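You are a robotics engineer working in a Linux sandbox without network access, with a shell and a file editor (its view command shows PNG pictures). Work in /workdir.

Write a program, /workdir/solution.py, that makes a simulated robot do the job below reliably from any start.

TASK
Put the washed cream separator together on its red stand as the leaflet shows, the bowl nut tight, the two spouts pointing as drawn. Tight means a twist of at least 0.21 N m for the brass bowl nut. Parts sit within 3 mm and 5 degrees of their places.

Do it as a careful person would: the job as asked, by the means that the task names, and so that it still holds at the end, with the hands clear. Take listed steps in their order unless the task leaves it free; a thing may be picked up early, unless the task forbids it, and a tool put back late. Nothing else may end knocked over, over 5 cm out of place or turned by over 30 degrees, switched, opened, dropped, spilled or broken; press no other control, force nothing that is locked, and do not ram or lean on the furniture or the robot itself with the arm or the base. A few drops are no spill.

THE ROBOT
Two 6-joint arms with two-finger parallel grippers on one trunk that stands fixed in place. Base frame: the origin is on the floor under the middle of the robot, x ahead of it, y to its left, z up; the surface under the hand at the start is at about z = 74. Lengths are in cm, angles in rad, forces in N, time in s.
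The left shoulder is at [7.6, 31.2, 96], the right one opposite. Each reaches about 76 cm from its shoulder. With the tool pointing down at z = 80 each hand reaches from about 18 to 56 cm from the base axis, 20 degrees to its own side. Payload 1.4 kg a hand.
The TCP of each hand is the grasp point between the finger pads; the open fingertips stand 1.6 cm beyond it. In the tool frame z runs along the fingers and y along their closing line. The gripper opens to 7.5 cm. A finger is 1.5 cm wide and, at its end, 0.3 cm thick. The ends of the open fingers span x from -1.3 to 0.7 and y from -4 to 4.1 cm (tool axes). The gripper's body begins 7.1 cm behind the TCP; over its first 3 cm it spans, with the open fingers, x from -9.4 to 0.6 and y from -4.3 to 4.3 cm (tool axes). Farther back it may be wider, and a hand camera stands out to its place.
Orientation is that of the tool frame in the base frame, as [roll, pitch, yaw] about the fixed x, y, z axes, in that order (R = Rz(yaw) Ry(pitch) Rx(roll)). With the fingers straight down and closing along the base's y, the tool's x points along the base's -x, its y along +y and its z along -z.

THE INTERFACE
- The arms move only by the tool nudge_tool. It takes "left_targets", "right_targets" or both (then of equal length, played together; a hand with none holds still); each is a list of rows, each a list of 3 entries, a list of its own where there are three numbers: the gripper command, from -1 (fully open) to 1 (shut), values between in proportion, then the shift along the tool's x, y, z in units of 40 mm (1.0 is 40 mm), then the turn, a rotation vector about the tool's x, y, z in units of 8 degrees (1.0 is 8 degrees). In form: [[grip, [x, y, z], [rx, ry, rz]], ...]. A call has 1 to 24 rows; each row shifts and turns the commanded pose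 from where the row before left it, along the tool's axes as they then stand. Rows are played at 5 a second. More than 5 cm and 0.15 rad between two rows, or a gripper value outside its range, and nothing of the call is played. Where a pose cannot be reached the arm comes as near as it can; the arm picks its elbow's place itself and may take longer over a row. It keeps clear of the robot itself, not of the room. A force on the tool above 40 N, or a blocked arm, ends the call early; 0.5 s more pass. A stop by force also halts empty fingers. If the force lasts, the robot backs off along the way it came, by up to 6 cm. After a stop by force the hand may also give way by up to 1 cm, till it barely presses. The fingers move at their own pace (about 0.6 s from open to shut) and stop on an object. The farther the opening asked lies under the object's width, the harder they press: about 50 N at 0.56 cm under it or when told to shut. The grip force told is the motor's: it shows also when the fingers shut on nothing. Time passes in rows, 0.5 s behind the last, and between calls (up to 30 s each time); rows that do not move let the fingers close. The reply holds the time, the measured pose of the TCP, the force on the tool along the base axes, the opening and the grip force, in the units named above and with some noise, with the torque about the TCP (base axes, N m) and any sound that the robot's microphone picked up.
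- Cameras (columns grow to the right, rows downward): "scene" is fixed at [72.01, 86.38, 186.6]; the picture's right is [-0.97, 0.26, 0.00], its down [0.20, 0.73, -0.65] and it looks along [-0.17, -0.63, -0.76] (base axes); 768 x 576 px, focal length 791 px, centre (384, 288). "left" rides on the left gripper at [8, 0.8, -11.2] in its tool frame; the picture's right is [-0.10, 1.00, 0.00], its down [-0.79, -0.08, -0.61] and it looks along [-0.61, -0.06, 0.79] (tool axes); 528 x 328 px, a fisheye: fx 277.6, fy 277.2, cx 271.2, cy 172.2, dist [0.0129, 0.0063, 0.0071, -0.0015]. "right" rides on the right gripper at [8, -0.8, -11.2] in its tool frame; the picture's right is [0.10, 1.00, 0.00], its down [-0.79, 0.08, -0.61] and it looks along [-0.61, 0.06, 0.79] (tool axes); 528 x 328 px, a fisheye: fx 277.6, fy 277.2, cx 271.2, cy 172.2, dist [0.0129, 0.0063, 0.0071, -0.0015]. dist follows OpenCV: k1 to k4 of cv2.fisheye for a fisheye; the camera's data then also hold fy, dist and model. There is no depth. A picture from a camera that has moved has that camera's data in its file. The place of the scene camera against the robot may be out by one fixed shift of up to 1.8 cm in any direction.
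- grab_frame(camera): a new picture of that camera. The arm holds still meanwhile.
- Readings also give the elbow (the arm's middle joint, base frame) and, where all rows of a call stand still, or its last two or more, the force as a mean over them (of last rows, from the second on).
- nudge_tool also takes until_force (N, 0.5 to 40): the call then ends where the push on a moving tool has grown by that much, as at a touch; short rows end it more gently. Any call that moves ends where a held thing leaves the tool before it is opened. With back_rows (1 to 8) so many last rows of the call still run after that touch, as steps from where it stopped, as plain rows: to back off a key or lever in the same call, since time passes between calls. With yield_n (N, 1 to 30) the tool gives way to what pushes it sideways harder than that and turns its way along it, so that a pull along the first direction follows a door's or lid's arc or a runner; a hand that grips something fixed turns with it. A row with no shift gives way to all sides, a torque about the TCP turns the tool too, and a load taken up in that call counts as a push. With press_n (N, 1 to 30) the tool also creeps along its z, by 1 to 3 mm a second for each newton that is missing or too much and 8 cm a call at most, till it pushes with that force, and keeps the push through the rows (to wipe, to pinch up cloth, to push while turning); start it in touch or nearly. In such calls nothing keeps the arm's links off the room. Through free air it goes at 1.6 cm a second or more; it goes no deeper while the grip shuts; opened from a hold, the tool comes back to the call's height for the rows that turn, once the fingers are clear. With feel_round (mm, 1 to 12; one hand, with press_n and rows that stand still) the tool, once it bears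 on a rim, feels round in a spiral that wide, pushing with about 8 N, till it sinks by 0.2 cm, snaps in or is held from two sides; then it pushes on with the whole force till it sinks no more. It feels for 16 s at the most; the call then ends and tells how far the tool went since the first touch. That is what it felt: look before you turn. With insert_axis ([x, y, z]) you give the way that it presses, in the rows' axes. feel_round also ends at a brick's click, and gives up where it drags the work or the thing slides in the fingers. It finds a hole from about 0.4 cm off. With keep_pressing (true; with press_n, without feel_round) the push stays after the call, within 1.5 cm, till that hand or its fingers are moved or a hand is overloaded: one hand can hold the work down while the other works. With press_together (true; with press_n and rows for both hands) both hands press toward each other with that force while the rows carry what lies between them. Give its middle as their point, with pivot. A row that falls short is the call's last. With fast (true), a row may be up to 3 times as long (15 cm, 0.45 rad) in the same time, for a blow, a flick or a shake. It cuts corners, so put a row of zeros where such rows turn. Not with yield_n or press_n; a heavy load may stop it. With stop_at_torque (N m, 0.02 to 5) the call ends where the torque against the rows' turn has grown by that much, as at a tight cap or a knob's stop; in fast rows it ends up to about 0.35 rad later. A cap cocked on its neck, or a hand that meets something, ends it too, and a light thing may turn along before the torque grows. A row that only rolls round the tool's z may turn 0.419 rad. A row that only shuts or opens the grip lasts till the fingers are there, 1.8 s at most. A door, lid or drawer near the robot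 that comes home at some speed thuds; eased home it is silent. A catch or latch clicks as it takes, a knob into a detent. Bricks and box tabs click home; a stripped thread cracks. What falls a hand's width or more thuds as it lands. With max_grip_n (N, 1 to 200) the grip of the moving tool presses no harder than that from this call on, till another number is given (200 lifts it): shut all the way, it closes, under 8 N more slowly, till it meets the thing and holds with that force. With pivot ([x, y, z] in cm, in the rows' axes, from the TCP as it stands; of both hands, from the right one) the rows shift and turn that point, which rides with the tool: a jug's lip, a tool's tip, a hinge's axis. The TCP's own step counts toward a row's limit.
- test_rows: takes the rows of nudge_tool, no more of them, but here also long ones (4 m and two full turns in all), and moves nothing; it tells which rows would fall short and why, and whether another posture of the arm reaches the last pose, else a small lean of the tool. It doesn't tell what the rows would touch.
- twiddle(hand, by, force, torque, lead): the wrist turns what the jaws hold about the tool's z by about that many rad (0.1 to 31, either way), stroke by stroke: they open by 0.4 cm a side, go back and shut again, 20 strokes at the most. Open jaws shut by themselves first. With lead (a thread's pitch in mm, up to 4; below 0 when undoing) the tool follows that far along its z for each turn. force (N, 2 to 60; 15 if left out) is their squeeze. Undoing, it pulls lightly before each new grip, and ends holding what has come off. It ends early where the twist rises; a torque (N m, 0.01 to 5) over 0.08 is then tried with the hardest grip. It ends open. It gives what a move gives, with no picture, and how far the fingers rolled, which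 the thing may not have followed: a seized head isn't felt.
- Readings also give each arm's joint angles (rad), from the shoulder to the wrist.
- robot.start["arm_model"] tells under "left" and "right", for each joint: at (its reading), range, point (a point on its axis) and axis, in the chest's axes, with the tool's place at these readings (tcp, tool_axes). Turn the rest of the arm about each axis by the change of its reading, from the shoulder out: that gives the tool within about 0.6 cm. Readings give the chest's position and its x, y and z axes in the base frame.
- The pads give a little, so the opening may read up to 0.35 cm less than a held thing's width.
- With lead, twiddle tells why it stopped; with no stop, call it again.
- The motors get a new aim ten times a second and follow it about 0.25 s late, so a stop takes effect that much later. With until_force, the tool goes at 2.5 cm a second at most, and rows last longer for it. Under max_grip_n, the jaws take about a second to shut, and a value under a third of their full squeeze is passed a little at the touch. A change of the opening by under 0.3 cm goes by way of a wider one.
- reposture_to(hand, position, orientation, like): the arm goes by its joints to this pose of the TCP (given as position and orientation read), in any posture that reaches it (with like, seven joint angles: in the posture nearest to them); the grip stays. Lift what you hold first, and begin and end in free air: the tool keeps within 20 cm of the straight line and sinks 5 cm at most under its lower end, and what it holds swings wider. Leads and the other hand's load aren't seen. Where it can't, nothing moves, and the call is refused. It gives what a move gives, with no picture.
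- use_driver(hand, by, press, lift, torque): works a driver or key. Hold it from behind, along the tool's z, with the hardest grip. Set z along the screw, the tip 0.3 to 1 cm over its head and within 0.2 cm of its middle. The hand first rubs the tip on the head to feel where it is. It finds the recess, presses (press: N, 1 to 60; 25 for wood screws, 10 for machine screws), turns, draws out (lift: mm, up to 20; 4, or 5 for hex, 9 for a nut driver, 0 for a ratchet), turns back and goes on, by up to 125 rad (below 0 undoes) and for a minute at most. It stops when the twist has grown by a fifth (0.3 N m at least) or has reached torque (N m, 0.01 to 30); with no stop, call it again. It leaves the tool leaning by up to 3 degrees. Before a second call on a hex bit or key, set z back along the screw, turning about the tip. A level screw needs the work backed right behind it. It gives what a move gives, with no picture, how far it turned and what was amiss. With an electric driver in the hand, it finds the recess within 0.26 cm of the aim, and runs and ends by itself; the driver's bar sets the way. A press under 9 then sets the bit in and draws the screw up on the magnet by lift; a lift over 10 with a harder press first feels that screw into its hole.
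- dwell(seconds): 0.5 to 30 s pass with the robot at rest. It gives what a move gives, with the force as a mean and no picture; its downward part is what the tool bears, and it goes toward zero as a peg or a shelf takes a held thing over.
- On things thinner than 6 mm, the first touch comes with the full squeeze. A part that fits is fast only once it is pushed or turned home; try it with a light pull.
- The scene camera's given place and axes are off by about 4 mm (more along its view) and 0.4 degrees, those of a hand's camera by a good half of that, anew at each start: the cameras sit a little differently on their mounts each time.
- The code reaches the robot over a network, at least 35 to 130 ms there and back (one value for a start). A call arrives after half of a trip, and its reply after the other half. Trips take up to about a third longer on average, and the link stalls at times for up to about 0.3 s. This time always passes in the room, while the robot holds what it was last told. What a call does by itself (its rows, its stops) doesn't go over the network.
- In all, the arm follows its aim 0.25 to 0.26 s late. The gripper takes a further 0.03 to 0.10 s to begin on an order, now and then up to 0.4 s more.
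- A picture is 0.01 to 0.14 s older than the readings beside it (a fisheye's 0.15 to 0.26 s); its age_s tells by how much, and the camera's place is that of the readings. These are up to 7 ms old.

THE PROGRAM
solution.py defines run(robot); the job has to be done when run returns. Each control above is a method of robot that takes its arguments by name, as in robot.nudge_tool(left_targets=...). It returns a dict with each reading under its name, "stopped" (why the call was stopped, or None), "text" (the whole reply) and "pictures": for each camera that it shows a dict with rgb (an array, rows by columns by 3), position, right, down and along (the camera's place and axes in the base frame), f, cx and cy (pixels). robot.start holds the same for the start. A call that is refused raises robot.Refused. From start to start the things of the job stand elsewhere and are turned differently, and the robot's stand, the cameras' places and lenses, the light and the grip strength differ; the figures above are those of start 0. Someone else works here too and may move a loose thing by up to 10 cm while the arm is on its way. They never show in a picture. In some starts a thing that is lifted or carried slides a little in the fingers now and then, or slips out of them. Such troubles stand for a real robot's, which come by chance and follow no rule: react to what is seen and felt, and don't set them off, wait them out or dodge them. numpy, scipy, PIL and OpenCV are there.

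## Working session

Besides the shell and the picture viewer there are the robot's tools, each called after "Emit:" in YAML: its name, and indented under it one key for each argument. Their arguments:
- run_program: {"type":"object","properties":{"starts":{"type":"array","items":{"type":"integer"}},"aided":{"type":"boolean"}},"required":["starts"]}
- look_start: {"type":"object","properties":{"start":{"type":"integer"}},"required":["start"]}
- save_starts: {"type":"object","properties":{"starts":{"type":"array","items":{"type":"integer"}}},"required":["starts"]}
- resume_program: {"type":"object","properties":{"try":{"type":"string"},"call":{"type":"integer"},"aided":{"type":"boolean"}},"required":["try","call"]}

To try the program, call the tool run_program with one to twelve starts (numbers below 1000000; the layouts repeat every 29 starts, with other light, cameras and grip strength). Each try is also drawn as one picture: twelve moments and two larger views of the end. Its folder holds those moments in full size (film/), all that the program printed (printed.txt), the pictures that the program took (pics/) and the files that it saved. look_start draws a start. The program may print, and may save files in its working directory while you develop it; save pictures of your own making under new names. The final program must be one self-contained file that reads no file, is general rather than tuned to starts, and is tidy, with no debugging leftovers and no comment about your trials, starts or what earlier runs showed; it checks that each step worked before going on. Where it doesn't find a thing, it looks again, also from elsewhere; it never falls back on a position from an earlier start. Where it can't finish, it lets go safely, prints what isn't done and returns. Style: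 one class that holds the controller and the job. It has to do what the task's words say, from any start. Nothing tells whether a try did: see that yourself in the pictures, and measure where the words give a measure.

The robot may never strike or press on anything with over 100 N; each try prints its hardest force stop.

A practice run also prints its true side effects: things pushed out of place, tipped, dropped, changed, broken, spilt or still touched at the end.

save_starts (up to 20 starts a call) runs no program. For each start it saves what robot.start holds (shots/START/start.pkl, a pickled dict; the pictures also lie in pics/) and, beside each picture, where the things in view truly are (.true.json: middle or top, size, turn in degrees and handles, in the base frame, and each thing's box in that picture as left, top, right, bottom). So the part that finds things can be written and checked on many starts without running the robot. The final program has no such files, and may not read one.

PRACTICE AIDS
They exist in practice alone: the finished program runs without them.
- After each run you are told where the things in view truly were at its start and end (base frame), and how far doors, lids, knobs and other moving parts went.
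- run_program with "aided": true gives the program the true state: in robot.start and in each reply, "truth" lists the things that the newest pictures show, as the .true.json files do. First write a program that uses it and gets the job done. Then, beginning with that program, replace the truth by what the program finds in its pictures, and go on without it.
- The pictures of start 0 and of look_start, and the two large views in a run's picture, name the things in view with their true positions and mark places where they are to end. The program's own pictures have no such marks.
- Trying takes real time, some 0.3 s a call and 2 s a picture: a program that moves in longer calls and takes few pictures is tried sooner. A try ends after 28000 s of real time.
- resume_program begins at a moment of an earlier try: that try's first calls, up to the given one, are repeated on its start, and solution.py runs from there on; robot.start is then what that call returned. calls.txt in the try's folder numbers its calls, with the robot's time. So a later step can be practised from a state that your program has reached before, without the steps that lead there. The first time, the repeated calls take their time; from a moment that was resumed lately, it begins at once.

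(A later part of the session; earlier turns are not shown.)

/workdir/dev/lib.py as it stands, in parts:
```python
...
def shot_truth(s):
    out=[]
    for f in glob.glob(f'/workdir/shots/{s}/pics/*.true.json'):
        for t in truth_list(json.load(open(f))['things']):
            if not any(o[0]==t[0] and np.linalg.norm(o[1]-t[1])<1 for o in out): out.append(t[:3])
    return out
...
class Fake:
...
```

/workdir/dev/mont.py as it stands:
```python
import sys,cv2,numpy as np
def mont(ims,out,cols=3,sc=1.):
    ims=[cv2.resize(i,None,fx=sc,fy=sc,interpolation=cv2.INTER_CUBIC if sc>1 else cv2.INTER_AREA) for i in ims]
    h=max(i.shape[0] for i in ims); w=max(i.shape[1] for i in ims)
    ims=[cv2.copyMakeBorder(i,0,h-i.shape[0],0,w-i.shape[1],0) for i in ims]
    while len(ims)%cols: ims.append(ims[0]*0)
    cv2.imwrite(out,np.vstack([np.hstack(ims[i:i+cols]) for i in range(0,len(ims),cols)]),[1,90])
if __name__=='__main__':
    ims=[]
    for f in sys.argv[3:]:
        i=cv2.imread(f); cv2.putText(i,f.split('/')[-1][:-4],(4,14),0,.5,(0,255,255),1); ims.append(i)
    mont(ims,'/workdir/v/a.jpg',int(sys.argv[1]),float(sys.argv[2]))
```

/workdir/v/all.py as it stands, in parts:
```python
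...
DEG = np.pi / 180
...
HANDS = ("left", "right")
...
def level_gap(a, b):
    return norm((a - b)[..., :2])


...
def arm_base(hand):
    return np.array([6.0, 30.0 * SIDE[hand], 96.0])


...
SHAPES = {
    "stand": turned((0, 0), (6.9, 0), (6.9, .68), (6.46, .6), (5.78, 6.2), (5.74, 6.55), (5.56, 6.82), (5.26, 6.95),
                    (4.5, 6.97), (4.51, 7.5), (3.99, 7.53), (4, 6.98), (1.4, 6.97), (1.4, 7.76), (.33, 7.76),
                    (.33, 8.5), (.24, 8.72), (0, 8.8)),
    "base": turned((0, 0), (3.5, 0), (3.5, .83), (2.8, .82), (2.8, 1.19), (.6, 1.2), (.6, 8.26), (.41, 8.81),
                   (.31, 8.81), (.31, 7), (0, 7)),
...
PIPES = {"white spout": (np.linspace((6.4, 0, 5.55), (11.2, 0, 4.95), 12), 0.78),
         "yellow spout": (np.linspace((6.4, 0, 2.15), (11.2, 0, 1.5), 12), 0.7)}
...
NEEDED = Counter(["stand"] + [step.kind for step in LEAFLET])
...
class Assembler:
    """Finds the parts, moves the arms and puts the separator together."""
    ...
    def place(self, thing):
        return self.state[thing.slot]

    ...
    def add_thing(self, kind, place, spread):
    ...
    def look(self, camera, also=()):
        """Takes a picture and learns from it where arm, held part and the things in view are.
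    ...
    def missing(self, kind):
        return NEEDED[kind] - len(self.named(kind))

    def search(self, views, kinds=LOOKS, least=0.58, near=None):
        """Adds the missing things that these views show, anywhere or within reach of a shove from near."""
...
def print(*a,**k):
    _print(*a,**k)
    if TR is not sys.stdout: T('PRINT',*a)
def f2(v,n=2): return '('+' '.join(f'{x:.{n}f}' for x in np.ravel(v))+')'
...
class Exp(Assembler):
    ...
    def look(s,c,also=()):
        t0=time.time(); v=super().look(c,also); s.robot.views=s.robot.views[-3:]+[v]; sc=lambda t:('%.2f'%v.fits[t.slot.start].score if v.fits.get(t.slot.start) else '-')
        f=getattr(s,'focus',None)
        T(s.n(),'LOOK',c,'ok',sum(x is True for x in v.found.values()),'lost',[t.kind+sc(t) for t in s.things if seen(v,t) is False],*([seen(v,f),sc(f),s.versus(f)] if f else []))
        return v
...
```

```bash
cd /workdir; for s in 28 16 20; do echo == $s; sed -n '/STEP tank/,/STEP plug/p' runs/027_start$s/trace.txt | cut -c1-175 | tail -22; done
```

```text
== 28
746   r put (62.2 -3.3 103.6) miss (0.27 0.53 0.37) (0.4 -1.5 -0.1) F(1 1 -4) Tz-0.08/-0.01 w0.41 g57.8 
    route risk 0.49 legs 1 top 104 0.2s
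747   r travel (62.2 -3.4 103.5) miss (0.24 0.58 -0.04) (0.2 -0.7 0.0) F(-2 0 -2) Tz-0.05/-0.02 w0.41 g57.9 
748 LOOK right ok 1 lost [] True 0.52 tank(57.22 2.56 96.10) lean0.6 TRUE(0.48 0.34 -0.30) tilt1
749 LOOK scene ok 7 lost [] True 0.60 tank(57.19 2.65 96.02) lean0.7 TRUE(0.51 0.25 -0.22) tilt1
750   r lower (62.2 -3.4 102.1) miss (0.08 0.06 0.13) (0.3 -0.7 0.1) F(0 1 -1) Tz-0.01/-0.03 w0.41 g58.4 
751 LOOK right ok 2 lost [] True 0.50 tank(57.41 2.86 94.43) lean0.7 TRUE(0.49 0.14 -0.13) tilt1
752 LOOK scene ok 5 lost [] True 0.61 tank(57.42 2.89 94.43) lean0.8 TRUE(0.48 0.11 -0.13) tilt1
753   r settle (62.3 -3.3 101.9) miss (0.09 0.01 -0.06) (0.1 -0.4 -0.0) F(-2 -0 -2) Tz-0.04/0.0 w0.41 g57.7 
754   r settle (62.3 -3.3 101.9) miss (-0.04 0.02 0.01) (0.1 0.0 -0.2) F(0 1 1) Tz-0.03/0.03 w0.41 g58.5 
755   r lower (62.3 -3.3 101.3) miss (-0.04 -0.05 0.12) (-0.1 0.1 -0.0) F(3 2 -1) Tz0.0/0.03 w0.41 g58.0 
756   r lower (62.3 -3.3 100.9) miss (-0.05 -0.05 -0.12) (-0.2 0.5 0.0) F(6 2 2) Tz0.02/-0.05 w0.41 g58.5 
757 LOOK right ok 2 lost [] True 0.58 tank(57.50 3.21 93.52) lean0.9 TRUE(0.50 0.19 -0.22) tilt1
758 LOOK scene ok 5 lost [] True 0.59 tank(57.55 3.25 93.49) lean0.6 TRUE(0.45 0.15 -0.19) tilt1
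LOWER tank True (0, 0)
759   r open F(-4 -1 -2) Tz-0.04/-0.04 w2.24 g0.2 
760 LOOK right ok 1 lost [] True 0.55 tank(57.50 3.28 93.37) TRUE(0.50 0.12 0.03) tilt0
761 LOOK scene ok 6 lost [] True 0.61 tank(57.54 3.30 93.40) TRUE(0.46 0.10 -0.00) tilt0
MISFIT tank 0.71 (0.03 0.32 -0.00) lean (0.2 0.2) tank(57.55 3.32 93.42) TRUE(0.45 0.08 -0.02) tilt0
762   r withdraw (62.5 -3.0 104.5) miss (-0.17 0.06 -0.19) (-0.4 0.7 0.1) F(-3 -2 -2) Tz-0.04/0.01 w2.24 g0.0 
CK 16 762
STEP plug t 1323
== 16
754   r travel (56.6 -9.3 103.7) miss (0.61 0.19 0.35) (1.0 -0.8 0.1) F(-6 -2 -5) Tz-0.04/-0.01 w0.37 g56.0 
755 LOOK right ok 2 lost [] True 0.44 tank(52.21 -2.73 95.56) lean1.5 TRUE(0.19 0.33 -0.26) tilt1
756 LOOK scene ok 6 lost [] True 0.64 tank(52.21 -2.72 95.62) lean1.3 TRUE(0.19 0.32 -0.32) tilt1
757   r lower (56.6 -9.2 102.1) miss (-0.11 0.09 0.03) (0.4 -0.0 -0.2) F(1 0 -0) Tz0.01/0.02 w0.37 g55.7 
758 LOOK right ok 2 lost [] True 0.55 tank(52.84 -2.27 94.44) lean0.1 TRUE(0.16 0.37 -0.14) tilt0
759 LOOK scene ok 6 lost [] True 0.66 tank(52.88 -2.27 94.45) lean0.2 TRUE(0.12 0.37 -0.15) tilt0
760   r settle (56.7 -9.2 102.0) miss (0.05 -0.05 0.35) (0.0 -0.1 -0.3) F(2 0 -2) Tz0.04/-0.01 w0.37 g56.2 
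761   r settle (56.7 -9.2 102.0) miss (-0.14 -0.09 -0.27) (-0.3 0.3 0.1) F(-2 -2 -4) Tz0.04/0.02 w0.37 g56.0 
762   r settle (56.7 -9.2 102.0) miss (-0.03 -0.03 -0.14) (-0.1 -0.0 0.1) F(-1 -2 -2) Tz0.0/0.02 w0.37 g56.6 
763   r settle (56.7 -9.2 102.0) miss (0.07 -0.04 0.06) (-0.0 -0.3 0.1) F(3 0 -1) Tz0.03/0.01 w0.37 g56.0 
764   r lower (56.7 -9.2 101.4) miss (0.10 0.01 0.19) (-0.0 -0.3 0.1) F(6 2 0) Tz-0.03/0.02 w0.37 g55.3 
765   r lower (56.7 -9.2 101.0) miss (0.01 0.03 -0.11) (-0.1 -0.3 0.1) F(3 2 0) Tz0.01/0.01 w0.37 g56.3 
766 LOOK right ok 1 lost [] True 0.56 tank(52.86 -2.04 93.54) lean0.3 TRUE(0.24 0.24 -0.14) tilt0
767 LOOK scene ok 5 lost [] True 0.65 tank(52.93 -2.05 93.54) lean0.3 TRUE(0.17 0.25 -0.14) tilt0
LOWER tank True (0, 0)
768   r open F(7 3 2) Tz0.02/0.07 w2.17 g0.0 
769 LOOK right ok 1 lost [] True 0.46 tank(53.01 -2.02 93.27) TRUE(0.09 0.22 0.13) tilt0
770 LOOK scene ok 5 lost [] True 0.66 tank(53.04 -1.99 93.35) TRUE(0.06 0.19 0.05) tilt0
MISFIT tank 0.80 (0.14 0.15 -0.05) lean (1.0 0.2) tank(53.03 -1.97 93.38) TRUE(0.07 0.17 0.02) tilt0
771   r withdraw (57.0 -9.0 104.7) miss (-0.00 -0.06 -0.44) (-0.4 1.0 -0.1) F(-6 -2 -2) Tz0.02/0.01 w2.17 g0.1 
CK 16 771
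STEP plug t 1376
== 20
698   r travel (52.8 -3.4 103.5) miss (0.19 0.43 -0.08) (0.5 -0.9 -0.5) F(-3 -3 -4) Tz0.01/0.01 w0.49 g54.6 
699 LOOK right ok 1 lost [] True 0.50 tank(47.33 2.17 96.17) lean1.2 TRUE(0.37 0.03 -0.17) tilt1
700 LOOK scene ok 7 lost [] True 0.63 tank(47.35 2.17 96.30) lean0.9 TRUE(0.35 0.03 -0.30) tilt1
701   r lower (52.8 -3.4 102.0) miss (0.10 -0.06 -0.11) (-0.0 0.2 -0.3) F(1 1 -0) Tz0.05/0.0 w0.49 g55.1 
702 LOOK right ok 1 lost [] True 0.54 tank(47.58 2.87 94.57) lean0.5 TRUE(0.32 0.03 -0.17) tilt1
703 LOOK scene ok 6 lost [] True 0.60 tank(47.58 2.90 94.62) lean0.2 TRUE(0.32 0.00 -0.22) tilt1
704   r settle (52.8 -3.3 101.8) miss (0.03 -0.01 0.00) (-0.1 0.2 -0.0) F(-0 0 -0) Tz0.03/-0.05 w0.49 g54.9 
705   r lower (52.8 -3.3 101.3) miss (-0.04 0.01 -0.02) (-0.2 -0.2 0.2) F(-1 -0 0) Tz0.02/-0.01 w0.49 g54.8 
706   r lower (52.8 -3.3 100.9) miss (-0.09 -0.08 -0.15) (-0.1 0.1 0.2) F(0 -0 1) Tz0.05/-0.04 w0.49 g54.6 
707 LOOK right ok 1 lost [] True 0.52 tank(47.83 3.01 93.52) lean0.1 TRUE(0.27 -0.01 -0.22) tilt1
708 LOOK scene ok 6 lost [] True 0.63 tank(47.82 3.01 93.59) lean0.3 TRUE(0.38 -0.01 -0.29) tilt1
709   r settle (52.8 -3.4 101.0) miss (-0.15 -0.12 -0.11) (-0.5 0.3 -0.1) F(-2 -0 -1) Tz0.0/-0.05 w0.49 g55.1 
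710   r settle (52.8 -3.4 101.0) miss (-0.12 -0.14 -0.11) (-0.4 0.4 -0.0) F(1 0 -1) Tz0.05/-0.02 w0.49 g54.8 
711   r settle (52.8 -3.4 101.0) miss (-0.11 -0.13 -0.12) (-0.4 0.3 0.0) F(1 -1 -1) Tz0.03/-0.02 w0.49 g55.4 
LOWER tank True (0, 0)
712   r open F(-0 0 -2) Tz0.03/-0.02 w2.23 g0.1 
713 LOOK right ok 1 lost [] True 0.53 tank(47.75 2.93 93.49) TRUE(0.45 0.27 -0.09) tilt0
714 LOOK scene ok 6 lost [] True 0.63 tank(47.83 2.97 93.50) TRUE(0.37 0.23 -0.10) tilt0
MISFIT tank 0.82 (0.15 0.20 0.11) lean (0.8 0.2) tank(47.84 3.01 93.53) TRUE(0.36 0.19 -0.13) tilt0
715   r withdraw (52.9 -3.3 104.6) miss (0.09 0.15 0.07) (0.1 -0.3 0.1) F(-0 1 -2) Tz0.01/-0.02 w2.23 g0.1 
CK 16 715
STEP plug t 1354
```

```bash
cd /workdir; for s in 28 16; do echo == $s; sed -n '/STEP tank/,/STEP plug/p' runs/027_start$s/trace.txt | cut -c1-175 | head -n -18 | tail -24; done
```

```text
== 28
727   r shut F(-6 2 2) Tz0.03/0.03 w0.47 g58.3 
728   r pick (73.6 -43.1 83.9) miss (0.49 -0.04 1.29) (-0.1 -2.0 0.1) F(1 0 -4) Tz0.0/0.02 w0.41 g58.5 
729 LOOK right ok 1 lost [] True 0.51 tank(77.91 -36.51 75.15) lean0.9 TRUE(0.69 0.31 -0.45) tilt1
730 LOOK scene ok 7 lost [] True 0.57 tank(78.00 -36.33 75.06) lean0.6 TRUE(0.60 0.13 -0.26) tilt1
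    route risk 0.48 legs 3 top 106 0.3s
731   r travel (62.1 -3.6 103.5) miss (0.20 0.48 -0.11) (0.3 -1.0 -0.2) F(-8 -2 -5) Tz0.01/0.01 w0.41 g57.6 
732 LOOK right ok 1 lost [] True 0.50 tank(57.10 2.44 96.28) lean0.9 TRUE(0.70 0.06 -0.48) tilt1
733 LOOK scene ok 7 lost [] True 0.61 tank(57.14 2.54 96.24) lean1.1 TRUE(0.66 -0.04 -0.44) tilt1
734   r lower (62.1 -3.6 102.0) miss (0.11 0.12 0.12) (0.1 -0.8 -0.2) F(2 0 -1) Tz0.03/-0.01 w0.41 g58.1 
735 LOOK right ok 2 lost [] True 0.48 tank(57.30 2.69 94.32) lean0.6 TRUE(0.60 0.11 -0.22) tilt1
736 LOOK scene ok 6 lost [] True 0.59 tank(57.32 2.73 94.31) lean0.8 TRUE(0.58 0.07 -0.21) tilt1
737   r settle (62.1 -3.5 101.9) miss (0.09 -0.02 0.45) (0.3 -0.2 -0.1) F(6 2 -1) Tz0.05/-0.01 w0.41 g57.9 
738   r settle (62.1 -3.5 101.9) miss (-0.16 0.13 -0.01) (0.0 0.4 0.1) F(-1 -1 -4) Tz-0.05/0.02 w0.41 g57.7 
739   r settle (62.1 -3.5 101.9) miss (0.06 -0.01 0.05) (0.1 0.1 -0.1) F(7 4 -2) Tz-0.01/0.0 w0.41 g58.2 
740   r lower (62.1 -3.5 101.3) miss (0.03 -0.16 -0.40) (-0.0 0.4 0.1) F(4 1 0) Tz-0.02/-0.02 w0.41 g58.2 
741   r lower (62.1 -3.5 100.9) miss (-0.01 -0.10 -0.50) (-0.0 0.3 0.1) F(1 1 0) Tz0.03/-0.04 w0.41 g57.9 
743   r lower (62.1 -3.5 100.9) miss (-0.11 -0.20 -0.56) (-0.4 0.8 0.5) F(-5 -2 -4) Tz-0.01/-0.02 w0.41 g58.1 
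744 LOOK right ok 2 lost [] True 0.50 tank(57.71 3.33 93.97) lean1.2 TRUE(0.39 0.27 -0.17) tilt1
745 LOOK scene ok 6 lost [] True 0.58 tank(57.72 3.39 93.94) lean0.9 TRUE(0.38 0.21 -0.14) tilt1
LOWER tank False (0, 0)
746   r put (62.2 -3.3 103.6) miss (0.27 0.53 0.37) (0.4 -1.5 -0.1) F(1 1 -4) Tz-0.08/-0.01 w0.41 g57.8 
    route risk 0.49 legs 1 top 104 0.2s
747   r travel (62.2 -3.4 103.5) miss (0.24 0.58 -0.04) (0.2 -0.7 0.0) F(-2 0 -2) Tz-0.05/-0.02 w0.41 g57.9 
748 LOOK right ok 1 lost [] True 0.52 tank(57.22 2.56 96.10) lean0.6 TRUE(0.48 0.34 -0.30) tilt1
== 16
STEP tank t 1336
PLAN tank right cost 0.07 tilt 51 askew -30 floor 6.2 (-0.4 -8.3 7.6) 0.1s
    route risk 0.39 legs 3 top 100 0.2s
743   r travel (68.1 -47.9 85.9) miss (0.30 -0.21 -0.23) (-0.0 0.0 -0.2) F(-3 0 2) Tz-0.06/0.02 w2.18 g0.1 
744 LOOK right ok 1 lost [] True 0.57 tank(73.67 -41.87 74.06) TRUE(0.03 0.07 -0.06) tilt0
745   r pick (68.0 -47.9 84.3) miss (-0.21 0.02 -0.02) (-0.1 0.1 -0.0) F(-10 4 2) Tz0.01/0.04 w2.18 g0.1 
746   r settle (68.0 -47.9 84.3) miss (0.16 -0.10 0.54) (-0.2 -0.6 -0.0) F(7 -1 -1) Tz0.01/0.04 w2.18 g0.0 
747   r settle (68.0 -47.9 84.3) miss (0.02 0.08 0.07) (-0.1 0.1 0.1) F(0 0 -3) Tz-0.02/0.02 w2.18 g0.1 
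748   r pick (68.0 -47.9 81.7) miss (-0.06 -0.13 -0.60) (0.0 0.4 -0.1) F(0 0 2) Tz0.01/-0.01 w2.18 g0.1 
749   r settle (68.0 -47.9 81.7) miss (0.01 0.08 0.06) (0.0 0.4 0.1) F(0 -0 2) Tz-0.01/0.02 w2.18 g0.1 
750   r shut F(-8 2 2) Tz-0.02/0.02 w0.38 g56.5 
751   r pick (67.9 -48.0 84.0) miss (0.41 -0.09 0.97) (-0.2 -1.7 -0.1) F(5 -0 -4) Tz0.03/0.01 w0.37 g56.2 
752 LOOK right ok 1 lost [] True 0.51 tank(72.94 -41.63 75.54) lean2.3 TRUE(-0.14 0.03 -0.44) tilt2
753 LOOK scene ok 3 lost ['white spout0.21', 'plug0.24'] True 0.52 tank(72.87 -41.62 75.52) lean2.0 TRUE(-0.07 0.02 -0.42) tilt2
    route risk 0.48 legs 3 top 107 0.3s
754   r travel (56.6 -9.3 103.7) miss (0.61 0.19 0.35) (1.0 -0.8 0.1) F(-6 -2 -5) Tz-0.04/-0.01 w0.37 g56.0 
755 LOOK right ok 2 lost [] True 0.44 tank(52.21 -2.73 95.56) lean1.5 TRUE(0.19 0.33 -0.26) tilt1
756 LOOK scene ok 6 lost [] True 0.64 tank(52.21 -2.72 95.62) lean1.3 TRUE(0.19 0.32 -0.32) tilt1
757   r lower (56.6 -9.2 102.1) miss (-0.11 0.09 0.03) (0.4 -0.0 -0.2) F(1 0 -0) Tz0.01/0.02 w0.37 g55.7 
```

```bash
cd /workdir; grep -E 'MISFIT ring|LOWER ring|PLAN ring' runs/02[5-7]_*/trace.txt | cut -c6-175; grep -E 'MISFIT holder' runs/02[67]_*/trace.txt | cut -c6-175
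```

```text
025_start0/trace.txt:PLAN ring right cost 0.07 tilt 45 askew 2 floor 0.1 (-0.8 -0.0 1.5) 3.4s
025_start10/trace.txt:PLAN ring right cost 0.07 tilt 45 askew 2 floor 0.1 (-0.8 -0.0 1.5) 3.2s
025_start12/trace.txt:PLAN ring left cost 0.07 tilt 45 askew -1 floor 0.1 (-0.8 -0.0 1.5) 1.4s
025_start18/trace.txt:PLAN ring right cost 0.13 tilt 45 askew 40 floor 0.1 (-0.8 -0.0 1.5) 3.1s
025_start28/trace.txt:PLAN ring right cost 0.07 tilt 45 askew -3 floor 0.1 (-0.8 -0.0 1.5) 3.7s
025_start28/trace.txt:MISFIT ring None (0.00 0.00 0.00) lean ()
025_start35/trace.txt:PLAN ring left cost 0.07 tilt 45 askew -3 floor 0.1 (-0.8 -0.0 1.5) 3.6s
025_start35/trace.txt:MISFIT ring 0.97 (0.09 0.04 0.24) lean (2.9)
025_start6/trace.txt:PLAN ring left cost 0.07 tilt 45 askew -3 floor 0.1 (-0.8 -0.0 1.5) 3.5s
025_start6/trace.txt:MISFIT ring 0.41 (-0.02 0.06 0.12) lean (0.4)
026_start10/trace.txt:PLAN ring right cost 0.07 tilt 45 askew 2 floor 0.1 (-0.8 -0.0 1.5) 9.2s
026_start12/trace.txt:PLAN ring left cost 0.07 tilt 45 askew -2 floor 0.1 (-0.8 -0.0 1.5) 3.9s
026_start12/trace.txt:PLAN ring left cost 0.07 tilt 45 askew -2 floor 0.1 (-0.8 -0.0 1.5) 1.5s
026_start12/trace.txt:LOWER ring True (0, 0)
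026_start12/trace.txt:MISFIT ring 1.74 (0.28 -0.11 0.33) lean (5.2) ring(57.72 7.81 82.91) TRUE(0.78 -0.11 -0.41) tilt5
026_start12/trace.txt:PLAN ring left cost 0.07 tilt 45 askew -2 floor 0.1 (-0.8 -0.0 1.5) 0.9s
026_start12/trace.txt:PLAN ring left cost 0.08 tilt 45 askew 18 floor 0.1 (-0.8 -0.0 1.5) 1.8s
026_start12/trace.txt:PLAN ring left cost 0.11 tilt 45 askew 36 floor 0.1 (-0.8 -0.0 1.5) 2.1s
026_start12/trace.txt:PLAN ring left cost 0.15 tilt 45 askew 57 floor 0.1 (-0.8 -0.0 1.5) 1.3s
026_start12/trace.txt:PLAN ring left cost 0.18 tilt 45 askew -54 floor 0.1 (-0.8 -0.0 1.5) 1.2s
026_start12/trace.txt:PLAN ring left cost 0.08 tilt 45 askew -18 floor 0.1 (-0.8 -0.0 1.5) 1.3s
026_start12/trace.txt:PLAN ring left cost 0.26 tilt 45 askew 79 floor 0.1 (-0.8 -0.0 1.5) 1.0s
026_start13/trace.txt:PLAN ring left cost 0.07 tilt 45 askew -1 floor 0.1 (-0.8 -0.0 1.5) 7.6s
026_start21/trace.txt:PLAN ring right cost 0.07 tilt 45 askew 0 floor 0.1 (-0.8 -0.0 1.5) 4.1s
026_start21/trace.txt:PLAN ring right cost 0.07 tilt 45 askew 1 floor 0.1 (-0.8 -0.0 1.5) 0.6s
026_start21/trace.txt:LOWER ring True (0, 0)
026_start21/trace.txt:MISFIT ring 0.78 (-0.03 -0.01 -0.03) lean (2.3) ring(53.81 8.42 82.58) TRUE(-0.71 -0.32 0.02) tilt0
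026_start25/trace.txt:PLAN ring right cost 0.07 tilt 45 askew -0 floor 0.1 (-0.8 -0.0 1.5) 5.0s
026_start25/trace.txt:PLAN ring right cost 0.07 tilt 45 askew -0 floor 0.1 (-0.8 -0.0 1.5) 1.5s
026_start25/trace.txt:PLAN ring right cost 0.06 tilt 45 askew -0 floor 0.1 (-0.8 -0.0 1.5) 1.1s
026_start25/trace.txt:LOWER ring True (0, 0)
026_start25/trace.txt:MISFIT ring 1.42 (0.01 0.12 0.13) lean (4.3) ring(48.26 -1.95 82.67) TRUE(-0.06 0.05 -0.17) tilt2
026_start25/trace.txt:LOWER ring True (0, 0)
026_start25/trace.txt:MISFIT ring 0.89 (-0.04 0.08 0.24) lean (2.7) ring(48.21 -1.99 82.77) TRUE(-0.01 0.09 -0.27) tilt3
026_start3/trace.txt:PLAN ring left cost 0.05 tilt 45 askew 2 floor 0.1 (-0.8 -0.0 1.5) 3.8s
026_start3/trace.txt:PLAN ring left cost 0.07 tilt 45 askew 2 floor 0.1 (-0.8 -0.0 1.5) 1.4s
026_start3/trace.txt:LOWER ring True (0, 0)
026_start3/trace.txt:MISFIT ring 1.17 (0.03 -0.06 0.30) lean (3.5) ring(53.65 3.09 82.88) TRUE(-0.45 -0.29 -0.38) tilt3
026_start3/trace.txt:LOWER ring True (0, 0)
026_start3/trace.txt:MISFIT ring 0.27 (-0.00 0.03 0.08) lean (0.4) ring(53.62 3.13 82.67) TRUE(-0.52 -0.23 -0.07) tilt0
026_start6/trace.txt:PLAN ring left cost 0.05 tilt 45 askew -3 floor 0.1 (-0.8 -0.0 1.5) 7.5s
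027_start0/trace.txt:PLAN ring right cost 0.12 tilt 45 askew 1 floor 0.1 (-0.8 -0.0 1.5) 1.0s
027_start0/trace.txt:PLAN ring right cost 0.12 tilt 45 askew 2 floor 0.1 (-0.8 -0.0 1.5) 0.3s
027_start0/trace.txt:LOWER ring True (0, 0)
027_start0/trace.txt:MISFIT ring 0.68 (0.10 0.08 -0.09) lean (2.0) ring(46.41 -7.51 82.53) TRUE(0.39 0.61 0.07) tilt0
027_start10/trace.txt:PLAN ring right cost 0.12 tilt 45 askew 2 floor 0.1 (-0.8 -0.0 1.5) 1.2s
027_start10/trace.txt:PLAN ring left cost 0.12 tilt 45 askew 3 floor 0.1 (-0.8 -0.0 1.5) 0.5s
027_start10/trace.txt:LOWER ring True (0, 0)
027_start10/trace.txt:MISFIT ring 0.13 (0.06 -0.06 0.02) lean (0.2) ring(52.99 7.96 82.65) TRUE(0.11 -0.06 -0.05) tilt0
027_start12/trace.txt:PLAN ring left cost 0.12 tilt 45 askew -2 floor 0.1 (-0.8 -0.0 1.5) 1.5s
027_start12/trace.txt:PLAN ring left cost 0.12 tilt 45 askew -2 floor 0.1 (-0.8 -0.0 1.5) 0.8s
027_start12/trace.txt:PLAN ring left cost 0.14 tilt 45 askew -1 floor 0.1 (-0.8 -0.0 1.5) 0.8s
027_start12/trace.txt:MISFIT ring 0.36 (0.03 0.02 -0.18) lean (1.1) ring(57.33 7.96 82.44) TRUE(0.67 0.14 0.16) tilt2
027_start13/trace.txt:PLAN ring left cost 0.12 tilt 45 askew -1 floor 0.1 (-0.8 -0.0 1.5) 1.8s
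027_start13/trace.txt:PLAN ring left cost 0.12 tilt 45 askew -1 floor 0.1 (-0.8 -0.0 1.5) 0.8s
027_start13/trace.txt:LOWER ring False (0, 0)
027_start13/trace.txt:LOWER ring False (0, 0)
027_start13/trace.txt:LOWER ring False (0.15, 0)
027_start13/trace.txt:LOWER ring False (-0.15, 0)
027_start13/trace.txt:LOWER ring True (0, 0.15)
027_start13/trace.txt:MISFIT ring 0.48 (0.00 -0.08 -0.07) lean (1.4) ring(58.33 8.20 82.57) TRUE(1.27 -0.70 -1.17) tilt16
027_start16/trace.txt:PLAN ring right cost 0.12 tilt 45 askew 1 floor 0.1 (-0.8 -0.0 1.5) 1.2s
027_start16/trace.txt:PLAN ring right cost 0.12 tilt 45 askew 1 floor 0.1 (-0.8 -0.0 1.5) 1.3s
027_start16/trace.txt:LOWER ring True (0, 0)
027_start16/trace.txt:MISFIT ring 0.78 (-0.04 -0.08 -0.03) lean (2.4) ring(52.93 -2.09 82.60) TRUE(0.17 -0.01 -0.00) tilt0
027_start18/trace.txt:PLAN ring right cost 0.17 tilt 45 askew -50 floor 0.1 (-0.8 -0.0 1.5) 0.8s
027_start18/trace.txt:PLAN ring right cost 0.17 tilt 45 askew -50 floor 0.1 (-0.8 -0.0 1.5) 0.4s
027_start18/trace.txt:LOWER ring True (0, 0)
027_start18/trace.txt:MISFIT ring 0.78 (-0.01 0.06 0.01) lean (2.3) ring(42.62 -39.40 82.60) TRUE(0.58 0.50 -0.00) tilt0
027_start20/trace.txt:PLAN ring right cost 0.10 tilt 45 askew 0 floor 0.1 (-0.8 -0.0 1.5) 1.9s
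027_start20/trace.txt:PLAN ring right cost 0.10 tilt 45 askew 0 floor 0.1 (-0.8 -0.0 1.5) 0.5s
027_start20/trace.txt:LOWER ring True (0, 0)
027_start20/trace.txt:MISFIT ring 0.63 (0.03 -0.00 0.14) lean (1.9) ring(47.70 2.70 82.78) TRUE(0.40 0.40 -0.18) tilt2
027_start21/trace.txt:PLAN ring right cost 0.12 tilt 45 askew 0 floor 0.1 (-0.8 -0.0 1.5) 0.9s
027_start21/trace.txt:PLAN ring right cost 0.12 tilt 45 askew 0 floor 0.1 (-0.8 -0.0 1.5) 0.6s
027_start21/trace.txt:LOWER ring True (0, 0)
027_start21/trace.txt:MISFIT ring 1.43 (0.02 0.00 0.11) lean (4.3) ring(53.49 8.45 82.71) TRUE(-0.29 -0.35 -0.11) tilt3
027_start21/trace.txt:PLAN ring right cost 0.18 tilt 45 askew 1 floor 0.1 (-0.8 -0.0 1.5) 0.4s
027_start21/trace.txt:LOWER ring True (0, 0)
027_start21/trace.txt:MISFIT ring 0.67 (0.02 -0.02 0.13) lean (2.0) ring(53.52 8.47 82.74) TRUE(-0.42 -0.47 -0.14) tilt2
027_start26/trace.txt:PLAN ring right cost 0.21 tilt 45 askew 61 floor 0.1 (-0.8 -0.0 1.5) 1.2s
027_start26/trace.txt:PLAN ring right cost 0.22 tilt 45 askew 61 floor 0.1 (-0.8 -0.0 1.5) 0.3s
027_start26/trace.txt:LOWER ring True (0, 0)
027_start26/trace.txt:MISFIT ring 0.85 (0.02 -0.02 -0.08) lean (2.6) ring(39.81 -35.69 82.54) TRUE(-0.01 0.29 0.06) tilt0
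027_start28/trace.txt:PLAN ring left cost 0.12 tilt 45 askew -3 floor 0.1 (-0.8 -0.0 1.5) 0.9s
027_start28/trace.txt:PLAN ring left cost 0.12 tilt 45 askew -3 floor 0.1 (-0.8 -0.0 1.5) 0.4s
027_start28/trace.txt:LOWER ring True (0, 0)
027_start28/trace.txt:MISFIT ring 0.19 (0.01 -0.04 0.06) lean (0.2) ring(57.86 3.21 82.68) TRUE(0.24 -0.31 -0.08) tilt0
027_start3/trace.txt:PLAN ring left cost 0.12 tilt 45 askew 3 floor 0.1 (-0.8 -0.0 1.5) 1.3s
027_start3/trace.txt:PLAN ring left cost 0.12 tilt 45 askew 3 floor 0.1 (-0.8 -0.0 1.5) 0.9s
027_start3/trace.txt:LOWER ring True (0, 0)
027_start3/trace.txt:MISFIT ring 0.09 (0.00 -0.02 0.02) lean (0.3) ring(53.09 2.70 82.64) TRUE(0.01 0.20 -0.04) tilt0
027_start6/trace.txt:PLAN ring left cost 0.12 tilt 45 askew -3 floor 0.1 (-0.8 -0.0 1.5) 1.0s
027_start6/trace.txt:PLAN ring left cost 0.12 tilt 45 askew -3 floor 0.1 (-0.8 -0.0 1.5) 1.0s
027_start6/trace.txt:LOWER ring True (0, 0)
027_start6/trace.txt:MISFIT ring 0.16 (0.06 0.03 0.05) lean (0.5) ring(58.02 8.13 82.66) TRUE(0.08 -0.23 -0.06) tilt0
026_start21/trace.txt:MISFIT holder 0.44 (-0.09 -0.02 0.13) lean (0.2) holder(53.81 8.20 83.14) TRUE(-0.71 -0.30 -0.14) tilt0
026_start25/trace.txt:MISFIT holder 0.93 (-0.29 -0.06 0.28) lean (0.5) holder(47.99 -2.18 83.21) TRUE(0.01 0.28 -0.21) tilt0
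026_start3/trace.txt:MISFIT holder 0.71 (-0.15 0.14 0.21) lean (0.5) holder(53.46 3.28 83.20) TRUE(-0.36 -0.38 -0.20) tilt0
027_start0/trace.txt:MISFIT holder 0.12 (-0.11 0.10 -0.01) lean (0.6) holder(46.26 -7.41 83.02) TRUE(0.34 0.41 -0.02) tilt0
027_start10/trace.txt:MISFIT holder 0.19 (-0.11 0.08 0.07) lean (1.4) holder(52.81 8.12 83.10) TRUE(0.29 -0.22 -0.10) tilt0
027_start12/trace.txt:MISFIT holder 0.21 (-0.15 0.07 0.04) lean (0.6) holder(57.17 7.99 83.06) TRUE(0.83 -0.09 -0.06) tilt0
027_start13/trace.txt:MISFIT holder 0.59 (0.04 -0.01 0.45) lean (0.7) holder(58.34 8.25 83.49) TRUE(-0.44 -0.35 -0.09) tilt1
027_start16/trace.txt:MISFIT holder 0.16 (-0.13 -0.10 0.12) lean (0.3) holder(52.85 -2.13 83.14) TRUE(0.25 0.13 -0.14) tilt0
027_start18/trace.txt:MISFIT holder 0.17 (-0.10 0.11 0.13) lean (0.8) holder(42.52 -39.33 83.12) TRUE(0.58 0.53 -0.12) tilt0
027_start20/trace.txt:MISFIT holder 0.16 (-0.07 -0.13 0.12) lean (0.8) holder(47.64 2.60 83.15) TRUE(0.46 0.40 -0.15) tilt0
027_start21/trace.txt:MISFIT holder 0.15 (-0.19 0.03 0.08) lean (0.6) holder(53.36 8.42 83.09) TRUE(-0.36 -0.52 -0.09) tilt0
027_start28/trace.txt:MISFIT holder 0.24 (-0.10 0.12 0.02) lean (1.8) holder(57.79 3.36 83.05) TRUE(0.31 -0.36 -0.05) tilt0
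027_start3/trace.txt:MISFIT holder 0.16 (-0.12 0.10 0.07) lean (1.2) holder(53.02 2.82 83.10) TRUE(0.08 0.08 -0.10) tilt0
027_start6/trace.txt:MISFIT holder 0.23 (-0.14 0.12 0.02) lean (1.7) holder(57.85 8.32 83.05) TRUE(0.15 -0.32 -0.05) tilt0
```

```bash
cd /workdir; sed -n '/STEP ring/,/STEP holder/p' runs/027_start13/trace.txt | cut -c1-165 | head -48
```

```text
STEP ring t 112
PLAN ring left cost 0.12 tilt 45 askew -1 floor 0.1 (-0.8 -0.0 1.5) 0.8s
    route risk 0.29 legs 3 top 96 0.7s
46   l travel (43.5 9.3 79.3) miss (-0.01 0.09 -0.31) (-0.0 0.1 0.2) F(-0 -0 2) Tz-0.04/-0.04 w7.5 g0.1 
47 LOOK left ok 9 lost [] True 0.68 ring(44.21 8.91 75.40) TRUE(-0.31 -0.31 0.00) tilt0
48   l pick (43.5 9.3 77.7) miss (0.01 -0.03 0.11) (-0.1 -0.1 -0.1) F(0 0 3) Tz-0.03/-0.03 w7.5 g0.0 
49   l pick (43.5 9.3 76.9) miss (0.02 -0.02 -0.02) (-0.1 -0.1 -0.1) F(-1 0 2) Tz-0.02/-0.01 w7.5 g0.1 
50   l shut F(-2 1 1) Tz0.02/-0.05 w6.42 g13.8 
51   l pick (43.6 9.3 79.4) miss (0.11 -0.00 0.27) (-0.1 -0.1 0.1) F(1 0 -3) Tz0.01/-0.01 w6.42 g13.3 
52 LOOK left ok 8 lost [] True 0.55 ring(44.15 8.90 77.83) lean0.8 TRUE(-0.15 -0.30 -0.13) tilt1
    route risk 0.15 legs 3 top 97 0.6s
53   l travel (57.6 8.5 93.9) miss (0.03 0.02 -0.19) (0.2 -0.1 0.2) F(0 -0 2) Tz-0.02/-0.03 w6.42 g13.7 
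54 LOOK left ok 5 lost [] True 0.65 ring(58.25 8.22 92.88) lean0.4 TRUE(-0.15 -0.42 -0.08) tilt0
55   l lower (57.5 8.6 92.4) miss (0.05 0.03 -0.08) (-0.1 0.1 0.0) F(-1 0 2) Tz-0.04/-0.01 w6.42 g13.7 
56 LOOK left ok 6 lost [] True 0.64 ring(58.26 8.36 91.11) lean0.3 TRUE(-0.16 -0.26 -0.01) tilt0
57   l settle (57.5 8.5 92.2) miss (-0.09 -0.02 0.07) (-0.1 0.2 -0.2) F(-6 2 -1) Tz0.01/-0.04 w6.42 g14.0 
58   l settle (57.5 8.5 92.2) miss (-0.14 -0.07 -0.08) (-0.0 0.1 -0.2) F(-1 0 -1) Tz-0.02/-0.01 w6.42 g13.4 
59   l settle (57.5 8.5 92.2) miss (-0.06 0.00 -0.03) (-0.1 -0.0 -0.1) F(2 -1 0) Tz0.0/-0.04 w6.42 g13.8 
60   l lower (57.5 8.5 84.8) miss (0.25 -0.08 0.07) (-0.1 -0.2 -0.0) F(1 -0 1) Tz0.02/-0.02 w6.42 g13.8 
61   l settle (57.5 8.5 84.6) miss (-0.04 0.04 -0.07) (0.0 0.0 -0.1) F(-5 3 1) Tz0.0/-0.01 w6.42 g13.8 
62   l lower (57.5 8.5 84.2) miss (0.08 0.03 -0.03) (-0.0 -0.2 0.1) F(-1 0 3) Tz0.03/-0.02 w6.42 g13.9 
63   l lower (57.5 8.5 83.8) miss (-0.08 0.03 -0.20) (0.1 0.2 -0.1) F(-1 1 8) Tz0.01/0.02 w6.42 g13.6 
65   l lower (57.5 8.5 83.8) miss (-0.13 0.08 -0.19) (0.6 0.5 0.1) F(-8 4 4) Tz-0.03/-0.02 w6.42 g13.4 
66 LOOK left ok 7 lost [] True 0.51 ring(58.31 8.36 82.83) lean3.1 TRUE(-0.01 -0.46 -0.23) tilt3
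67   l lower (57.6 8.5 84.1) miss (-0.01 0.05 -0.18) (-0.2 -0.0 -0.2) F(4 -1 1) Tz0.03/-0.01 w6.42 g13.4 
68   l lower (57.6 8.5 84.1) miss (-0.07 -0.09 -0.06) (0.1 0.3 -0.3) F(3 -1 2) Tz0.05/-0.03 w6.42 g12.8 
69   l lower (57.6 8.5 83.7) miss (-0.03 -0.01 -0.35) (0.1 0.2 -0.2) F(-4 1 6) Tz0.06/-0.02 w6.42 g13.4 
72   l lower (57.6 8.5 83.7) miss (-0.14 0.03 -0.36) (0.3 0.2 -0.0) F(-3 1 6) Tz0.06/-0.02 w6.42 g13.3 
73 LOOK left ok 7 lost [] True 0.63 ring(58.17 8.34 82.91) lean4.2 TRUE(0.23 -0.54 -0.41) tilt4
LOWER ring False (0, 0)
74   l put (57.7 8.5 93.8) miss (-0.05 -0.05 0.14) (0.0 -0.3 -0.1) F(1 -1 -2) Tz-0.01/0.0 w6.42 g13.3 
    route risk 0.07 legs 2 top 94 0.2s
75   l travel (57.8 8.4 93.7) miss (0.03 -0.06 0.10) (0.2 -0.8 -0.2) F(5 -1 0) Tz0.0/-0.01 w6.42 g13.7 
76 LOOK left ok 5 lost [] True 0.63 ring(58.09 8.34 92.37) lean1.1 TRUE(0.31 -0.54 -0.17) tilt1
77   l lower (57.9 8.4 92.2) miss (0.08 -0.01 -0.40) (0.2 0.3 -0.1) F(-1 1 2) Tz-0.03/-0.04 w6.42 g14.0 
78 LOOK left ok 4 lost [] True 0.63 ring(58.21 8.34 91.55) lean0.3 TRUE(0.39 -0.54 -0.15) tilt1
79   l settle (58.0 8.4 92.1) miss (0.02 0.07 0.07) (0.1 0.4 -0.1) F(-1 1 1) Tz0.02/-0.02 w6.42 g13.3 
80   l settle (58.0 8.4 92.1) miss (-0.13 -0.01 -0.03) (-0.0 0.1 -0.2) F(-4 2 -1) Tz-0.02/0.02 w6.42 g13.4 
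81   l settle (58.0 8.4 92.1) miss (-0.12 -0.02 -0.05) (-0.1 0.3 0.2) F(1 -1 -0) Tz0.0/0.01 w6.42 g13.6 
82   l settle (58.0 8.4 92.1) miss (0.05 -0.03 0.12) (-0.3 -0.2 0.1) F(-3 2 -0) Tz-0.02/0.0 w6.42 g12.8 
83   l lower (58.0 8.4 84.6) miss (0.08 -0.14 -0.13) (-0.1 -0.3 0.2) F(-0 -0 2) Tz0.0/0.0 w6.42 g13.6 
84   l settle (58.0 8.4 84.5) miss (0.02 0.04 0.15) (0.0 -0.3 -0.0) F(-2 1 2) Tz0.01/-0.02 w6.42 g13.4 
85   l settle (58.0 8.4 84.5) miss (-0.06 -0.00 0.08) (0.2 0.1 -0.1) F(0 0 1) Tz0.01/-0.03 w6.42 g14.2 
86   l settle (58.0 8.4 84.5) miss (0.04 -0.02 0.17) (0.2 0.0 -0.1) F(4 -3 0) Tz0.02/0.0 w6.42 g14.1 
87   l settle (58.0 8.4 84.5) miss (0.05 0.09 -0.02) (0.2 0.3 0.0) F(-0 0 -2) Tz-0.03/-0.01 w6.42 g13.9 
88   l lower (58.0 8.4 84.0) miss (-0.13 0.11 -0.40) (0.1 0.2 -0.1) F(-1 0 1) Tz0.05/0.0 w6.42 g14.1 
89   l lower (58.0 8.4 83.6) miss (-0.15 0.06 -0.55) (0.0 0.1 -0.1) F(-3 0 4) Tz0.01/-0.01 w6.42 g13.1 
91   l lower (58.0 8.4 83.6) miss (-0.33 0.29 -0.56) (0.4 1.0 0.1) F(-4 1 0) Tz0.0/0.03 w6.42 g13.1 
```

```bash
cd /workdir/dev; cat p0.py; echo; cat p1.py; echo; cat r1.py; cat r4.py; ls ../v/*.pkl; ls ../shots | wc -l
```

```text
from lib import *
# complete layouts: truth plus stand, plug, nut, label from the detector
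class R: pass
out={}
for s in range(29):
    S=pickle.load(open(f'../shots/{s}/start.pkl','rb')); T=shot_truth(s)
    print(s,len(T),np.round(S['left_position']),np.round(S['right_position']),np.round(S['left_orientation'],1),np.round(S['right_orientation'],1),[k for k in NEEDED if NEEDED[k]>sum(t[0]==k for t in T) and k not in('stand','plug','nut')])

from lib import *
# offline smoke test: search on start pictures, then plan
s=int(sys.argv[1]); S=pickle.load(open(f'../shots/{s}/start.pkl','rb'))
R=Fake(S); R.start=S; A=Exp(R); R.truth=[(*t,{'tilt':0,'yaw':round(t[2]/DEG)}) for t in shot_truth(s)]
t0=time.time(); v=A.look('scene'); A.search([v],least=.68); print(time.time()-t0,len(A.things))
V=[A.look('left'),A.look('right'),A.look('scene')]; print(time.time()-t0); A.search(V); print(time.time()-t0)
for t in A.things: print(A.versus(t))
A.route('left',A.tool('left'),A.around('left',65*DEG,26,100,8*DEG))
A.plan(A.named('base')[0],A.target(LEAFLET[0]))

from lib import *
run,i=sys.argv[1],int(sys.argv[2]); h=sys.argv[3]
A,c=at_view(run,i); A.look(c); L=getlog(run)
n,k,r,_=L[i+1]; rows=k[h+'_targets']; print(len(rows),r['text'][-300:])
aim=A.arms[h].aim
arm=A.arms[h]
for row in rows:
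    aim=aim@stepped(np.eye(4),np.r_[np.array(row[1])*4,np.array(row[2])*8*DEG])
    t=A.tool(h,aim); C,R,F=arm_spheres(h,t,A.width(h)); g=A.gaps(C)-R; j=g.argmin()
    s=''
    if arm.held:
        P=transform(t@A.hold(h),outer_points(arm.held.kind)); s='load %.1f'%A.gaps(P).min()
    print(f2(t[:3,3],1),'gap %.1f'%g[j],j,len(g),f2(C[j],1),s,'risk %.2f'%A.risk(h,t[None],A.width(h),carrying=arm.held and True)[0],f2(A.joints(h,t)[0]))
from lib import *
run=sys.argv[1]; kind=sys.argv[2]
for i in map(int,sys.argv[3:]):
    A,c=at_view(run,i); v=A.look(c); tr=A.robot.truth; out=f'{i} {c} '
    for k in ('stand','base',kind):
        t=A.named(k)[0]; F=A.thing_pose(t); x=[q for q in tr if q[0]==k]; f=v.fits.get(t.slot.start)
        out+=f"{k} {f2(F[:3,3])} "+(f"err {f2(F[:3,3]-x[0][1])} " if x else '')+(f'sc {f.score:.2f} n{f.points} sur{f.surprise:.0f} | ' if f else '- | ')
    if c!='scene': e=A.state[STATE[c]]; out+='slide '+f2(e[SLIDE][:3])+f2(e[SLIDE][3:]/DEG,1)+' slack '+f2(e[SLACK][:3])+f2(e[SLACK][3:]/DEG,1)+' mount '+f2(e[MOUNT][:3])
    print(out, [t.kind for t in A.things if seen(v,t)])
../v/A_020_start0.pkl
../v/A_020_start10.pkl
../v/A_020_start12.pkl
../v/A_020_start13.pkl
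../v/A_020_start17.pkl
../v/A_020_start18.pkl
../v/A_020_start20.pkl
../v/A_020_start26.pkl
../v/A_020_start6.pkl
../v/A_020_start7.pkl
../v/T_0.pkl
../v/T_1.pkl
../v/T_10.pkl
../v/T_11.pkl
../v/T_12.pkl
../v/T_13.pkl
../v/T_14.pkl
../v/T_15.pkl
../v/T_16.pkl
../v/T_17.pkl
../v/T_18.pkl
../v/T_19.pkl
../v/T_2.pkl
../v/T_20.pkl
../v/T_21.pkl
../v/T_22.pkl
../v/T_23.pkl
../v/T_24.pkl
../v/T_26.pkl
../v/T_27.pkl
../v/T_28.pkl
../v/T_3.pkl
../v/T_4.pkl
../v/T_5.pkl
../v/T_6.pkl
../v/T_7.pkl
../v/T_8.pkl
../v/T_9.pkl
../v/b1.pkl
../v/b2.pkl
../v/bx.pkl
../v/cal1.pkl
../v/cal2.pkl
../v/lab1.pkl
../v/leaf.pkl
40
```

```bash
cd /workdir/dev; cat > p2.py <<'E'
from lib import *
from multiprocessing import Pool
def one(s):
    S=pickle.load(open(f'../shots/{s}/start.pkl','rb')); R=Fake(S); R.start=S; A=Assembler(R)
    v=A.look('scene'); A.search([v],['stand']); T=shot_truth(s)
    for k,p,a in T:
        if k in SHAPES and A.missing(k): t=A.add_thing(k,p,(.02,.02,.02)); t.yaw=a if k in PIPES else 0.
    v=A.look('scene'); A.search([v],least=.6)
    out=[(t.kind,A.place(t).copy(),t.yaw) for t in A.things]
    return out
if __name__=='__main__':
    with Pool(2) as p: R=p.map(one,range(29))
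    pickle.dump(R,open('../v/layouts.pkl','wb'))
    for s,o in enumerate(R):
        c=Counter(k for k,_,_ in o); st=[x for x in o if x[0]=='stand']
        print(s,f2(st[0][1],1) if st else None,round(st[0][2]/DEG) if st else None,dict(NEEDED-c),' '.join(f'{k[:6]}{f2(p[:2],0)}' for k,p,a in o if min(level_gap(p,arm_base(h)) for h in HANDS)>66 or p[0]<22))
E
time python p2.py
```

```text
0 (46.7 -7.0 74.0) 134 {} white (77 3) nut(20 -8)
1 (47.8 2.7 74.0) 160 {} 
2 None None {'stand': 1} base(67 -4)
3 (53.0 3.0 74.0) -179 {'nut': 1} chambe(70 -6)
4 None None {'stand': 1, 'nut': 1} hood(67 -1)
5 (48.0 3.0 74.0) 179 {} 
6 (58.0 7.9 74.0) 180 {'nut': 1} hood(76 24) chambe(74 2)
7 (52.9 -11.9 74.0) 179 {} base(70 -12) tank(77 -49)
8 (58.0 8.0 74.0) 179 {} hood(71 13) chambe(68 -6) tank(81 -25)
9 (53.0 -7.0 74.0) -180 {'nut': 1} hood(71 -1) tank(77 -40)
10 (53.0 8.0 74.0) 179 {} float(72 4) tank(72 -28)
11 (53.0 3.0 74.0) 178 {'nut': 1} base(69 3) hood(70 14) chambe(69 -10)
12 (57.8 8.3 74.0) -174 {} hood(73 18) white (82 39)
13 (58.0 8.0 74.0) 178 {} base(74 12) float(72 2)
14 (52.9 -11.9 74.0) 178 {'nut': 1} base(69 0)
15 (53.0 3.0 74.0) 0 {} hood(71 6)
16 (52.9 -2.1 74.0) -178 {} hood(70 10) float(66 -1) tank(74 -42)
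17 (53.0 3.0 74.0) 179 {'nut': 1} chambe(68 3) tank(82 -33)
18 (43.1 -38.9 74.0) 135 {} white (81 -36) yellow(16 -47)
19 (52.9 3.0 74.0) -177 {} base(73 29) tank(74 -33)
20 (47.9 3.1 74.0) 0 {} tank(78 -33) nut(89 -19)
21 (53.0 8.0 74.0) 180 {'nut': 1} hood(70 5)
22 (48.0 -7.0 74.0) 177 {'nut': 1} 
23 None None {'stand': 1, 'nut': 1, 'plug': 1} tank(76 -33)
24 (53.0 3.0 74.0) 180 {'nut': 1} chambe(68 -2) tank(74 -31)
25 None None {'stand': 1} float(68 3)
26 (39.5 -35.5 74.0) 132 {} holder(20 -28) yellow(19 -48)
27 (47.8 7.8 74.0) -177 {'plug': 1} white (73 37)
28 (58.0 3.0 74.0) -180 {} hood(70 0) white (74 35) chambe(71 -13) tank(80 -36)
real	0m37.773s
user	1m7.736s
sys	0m1.637s
```

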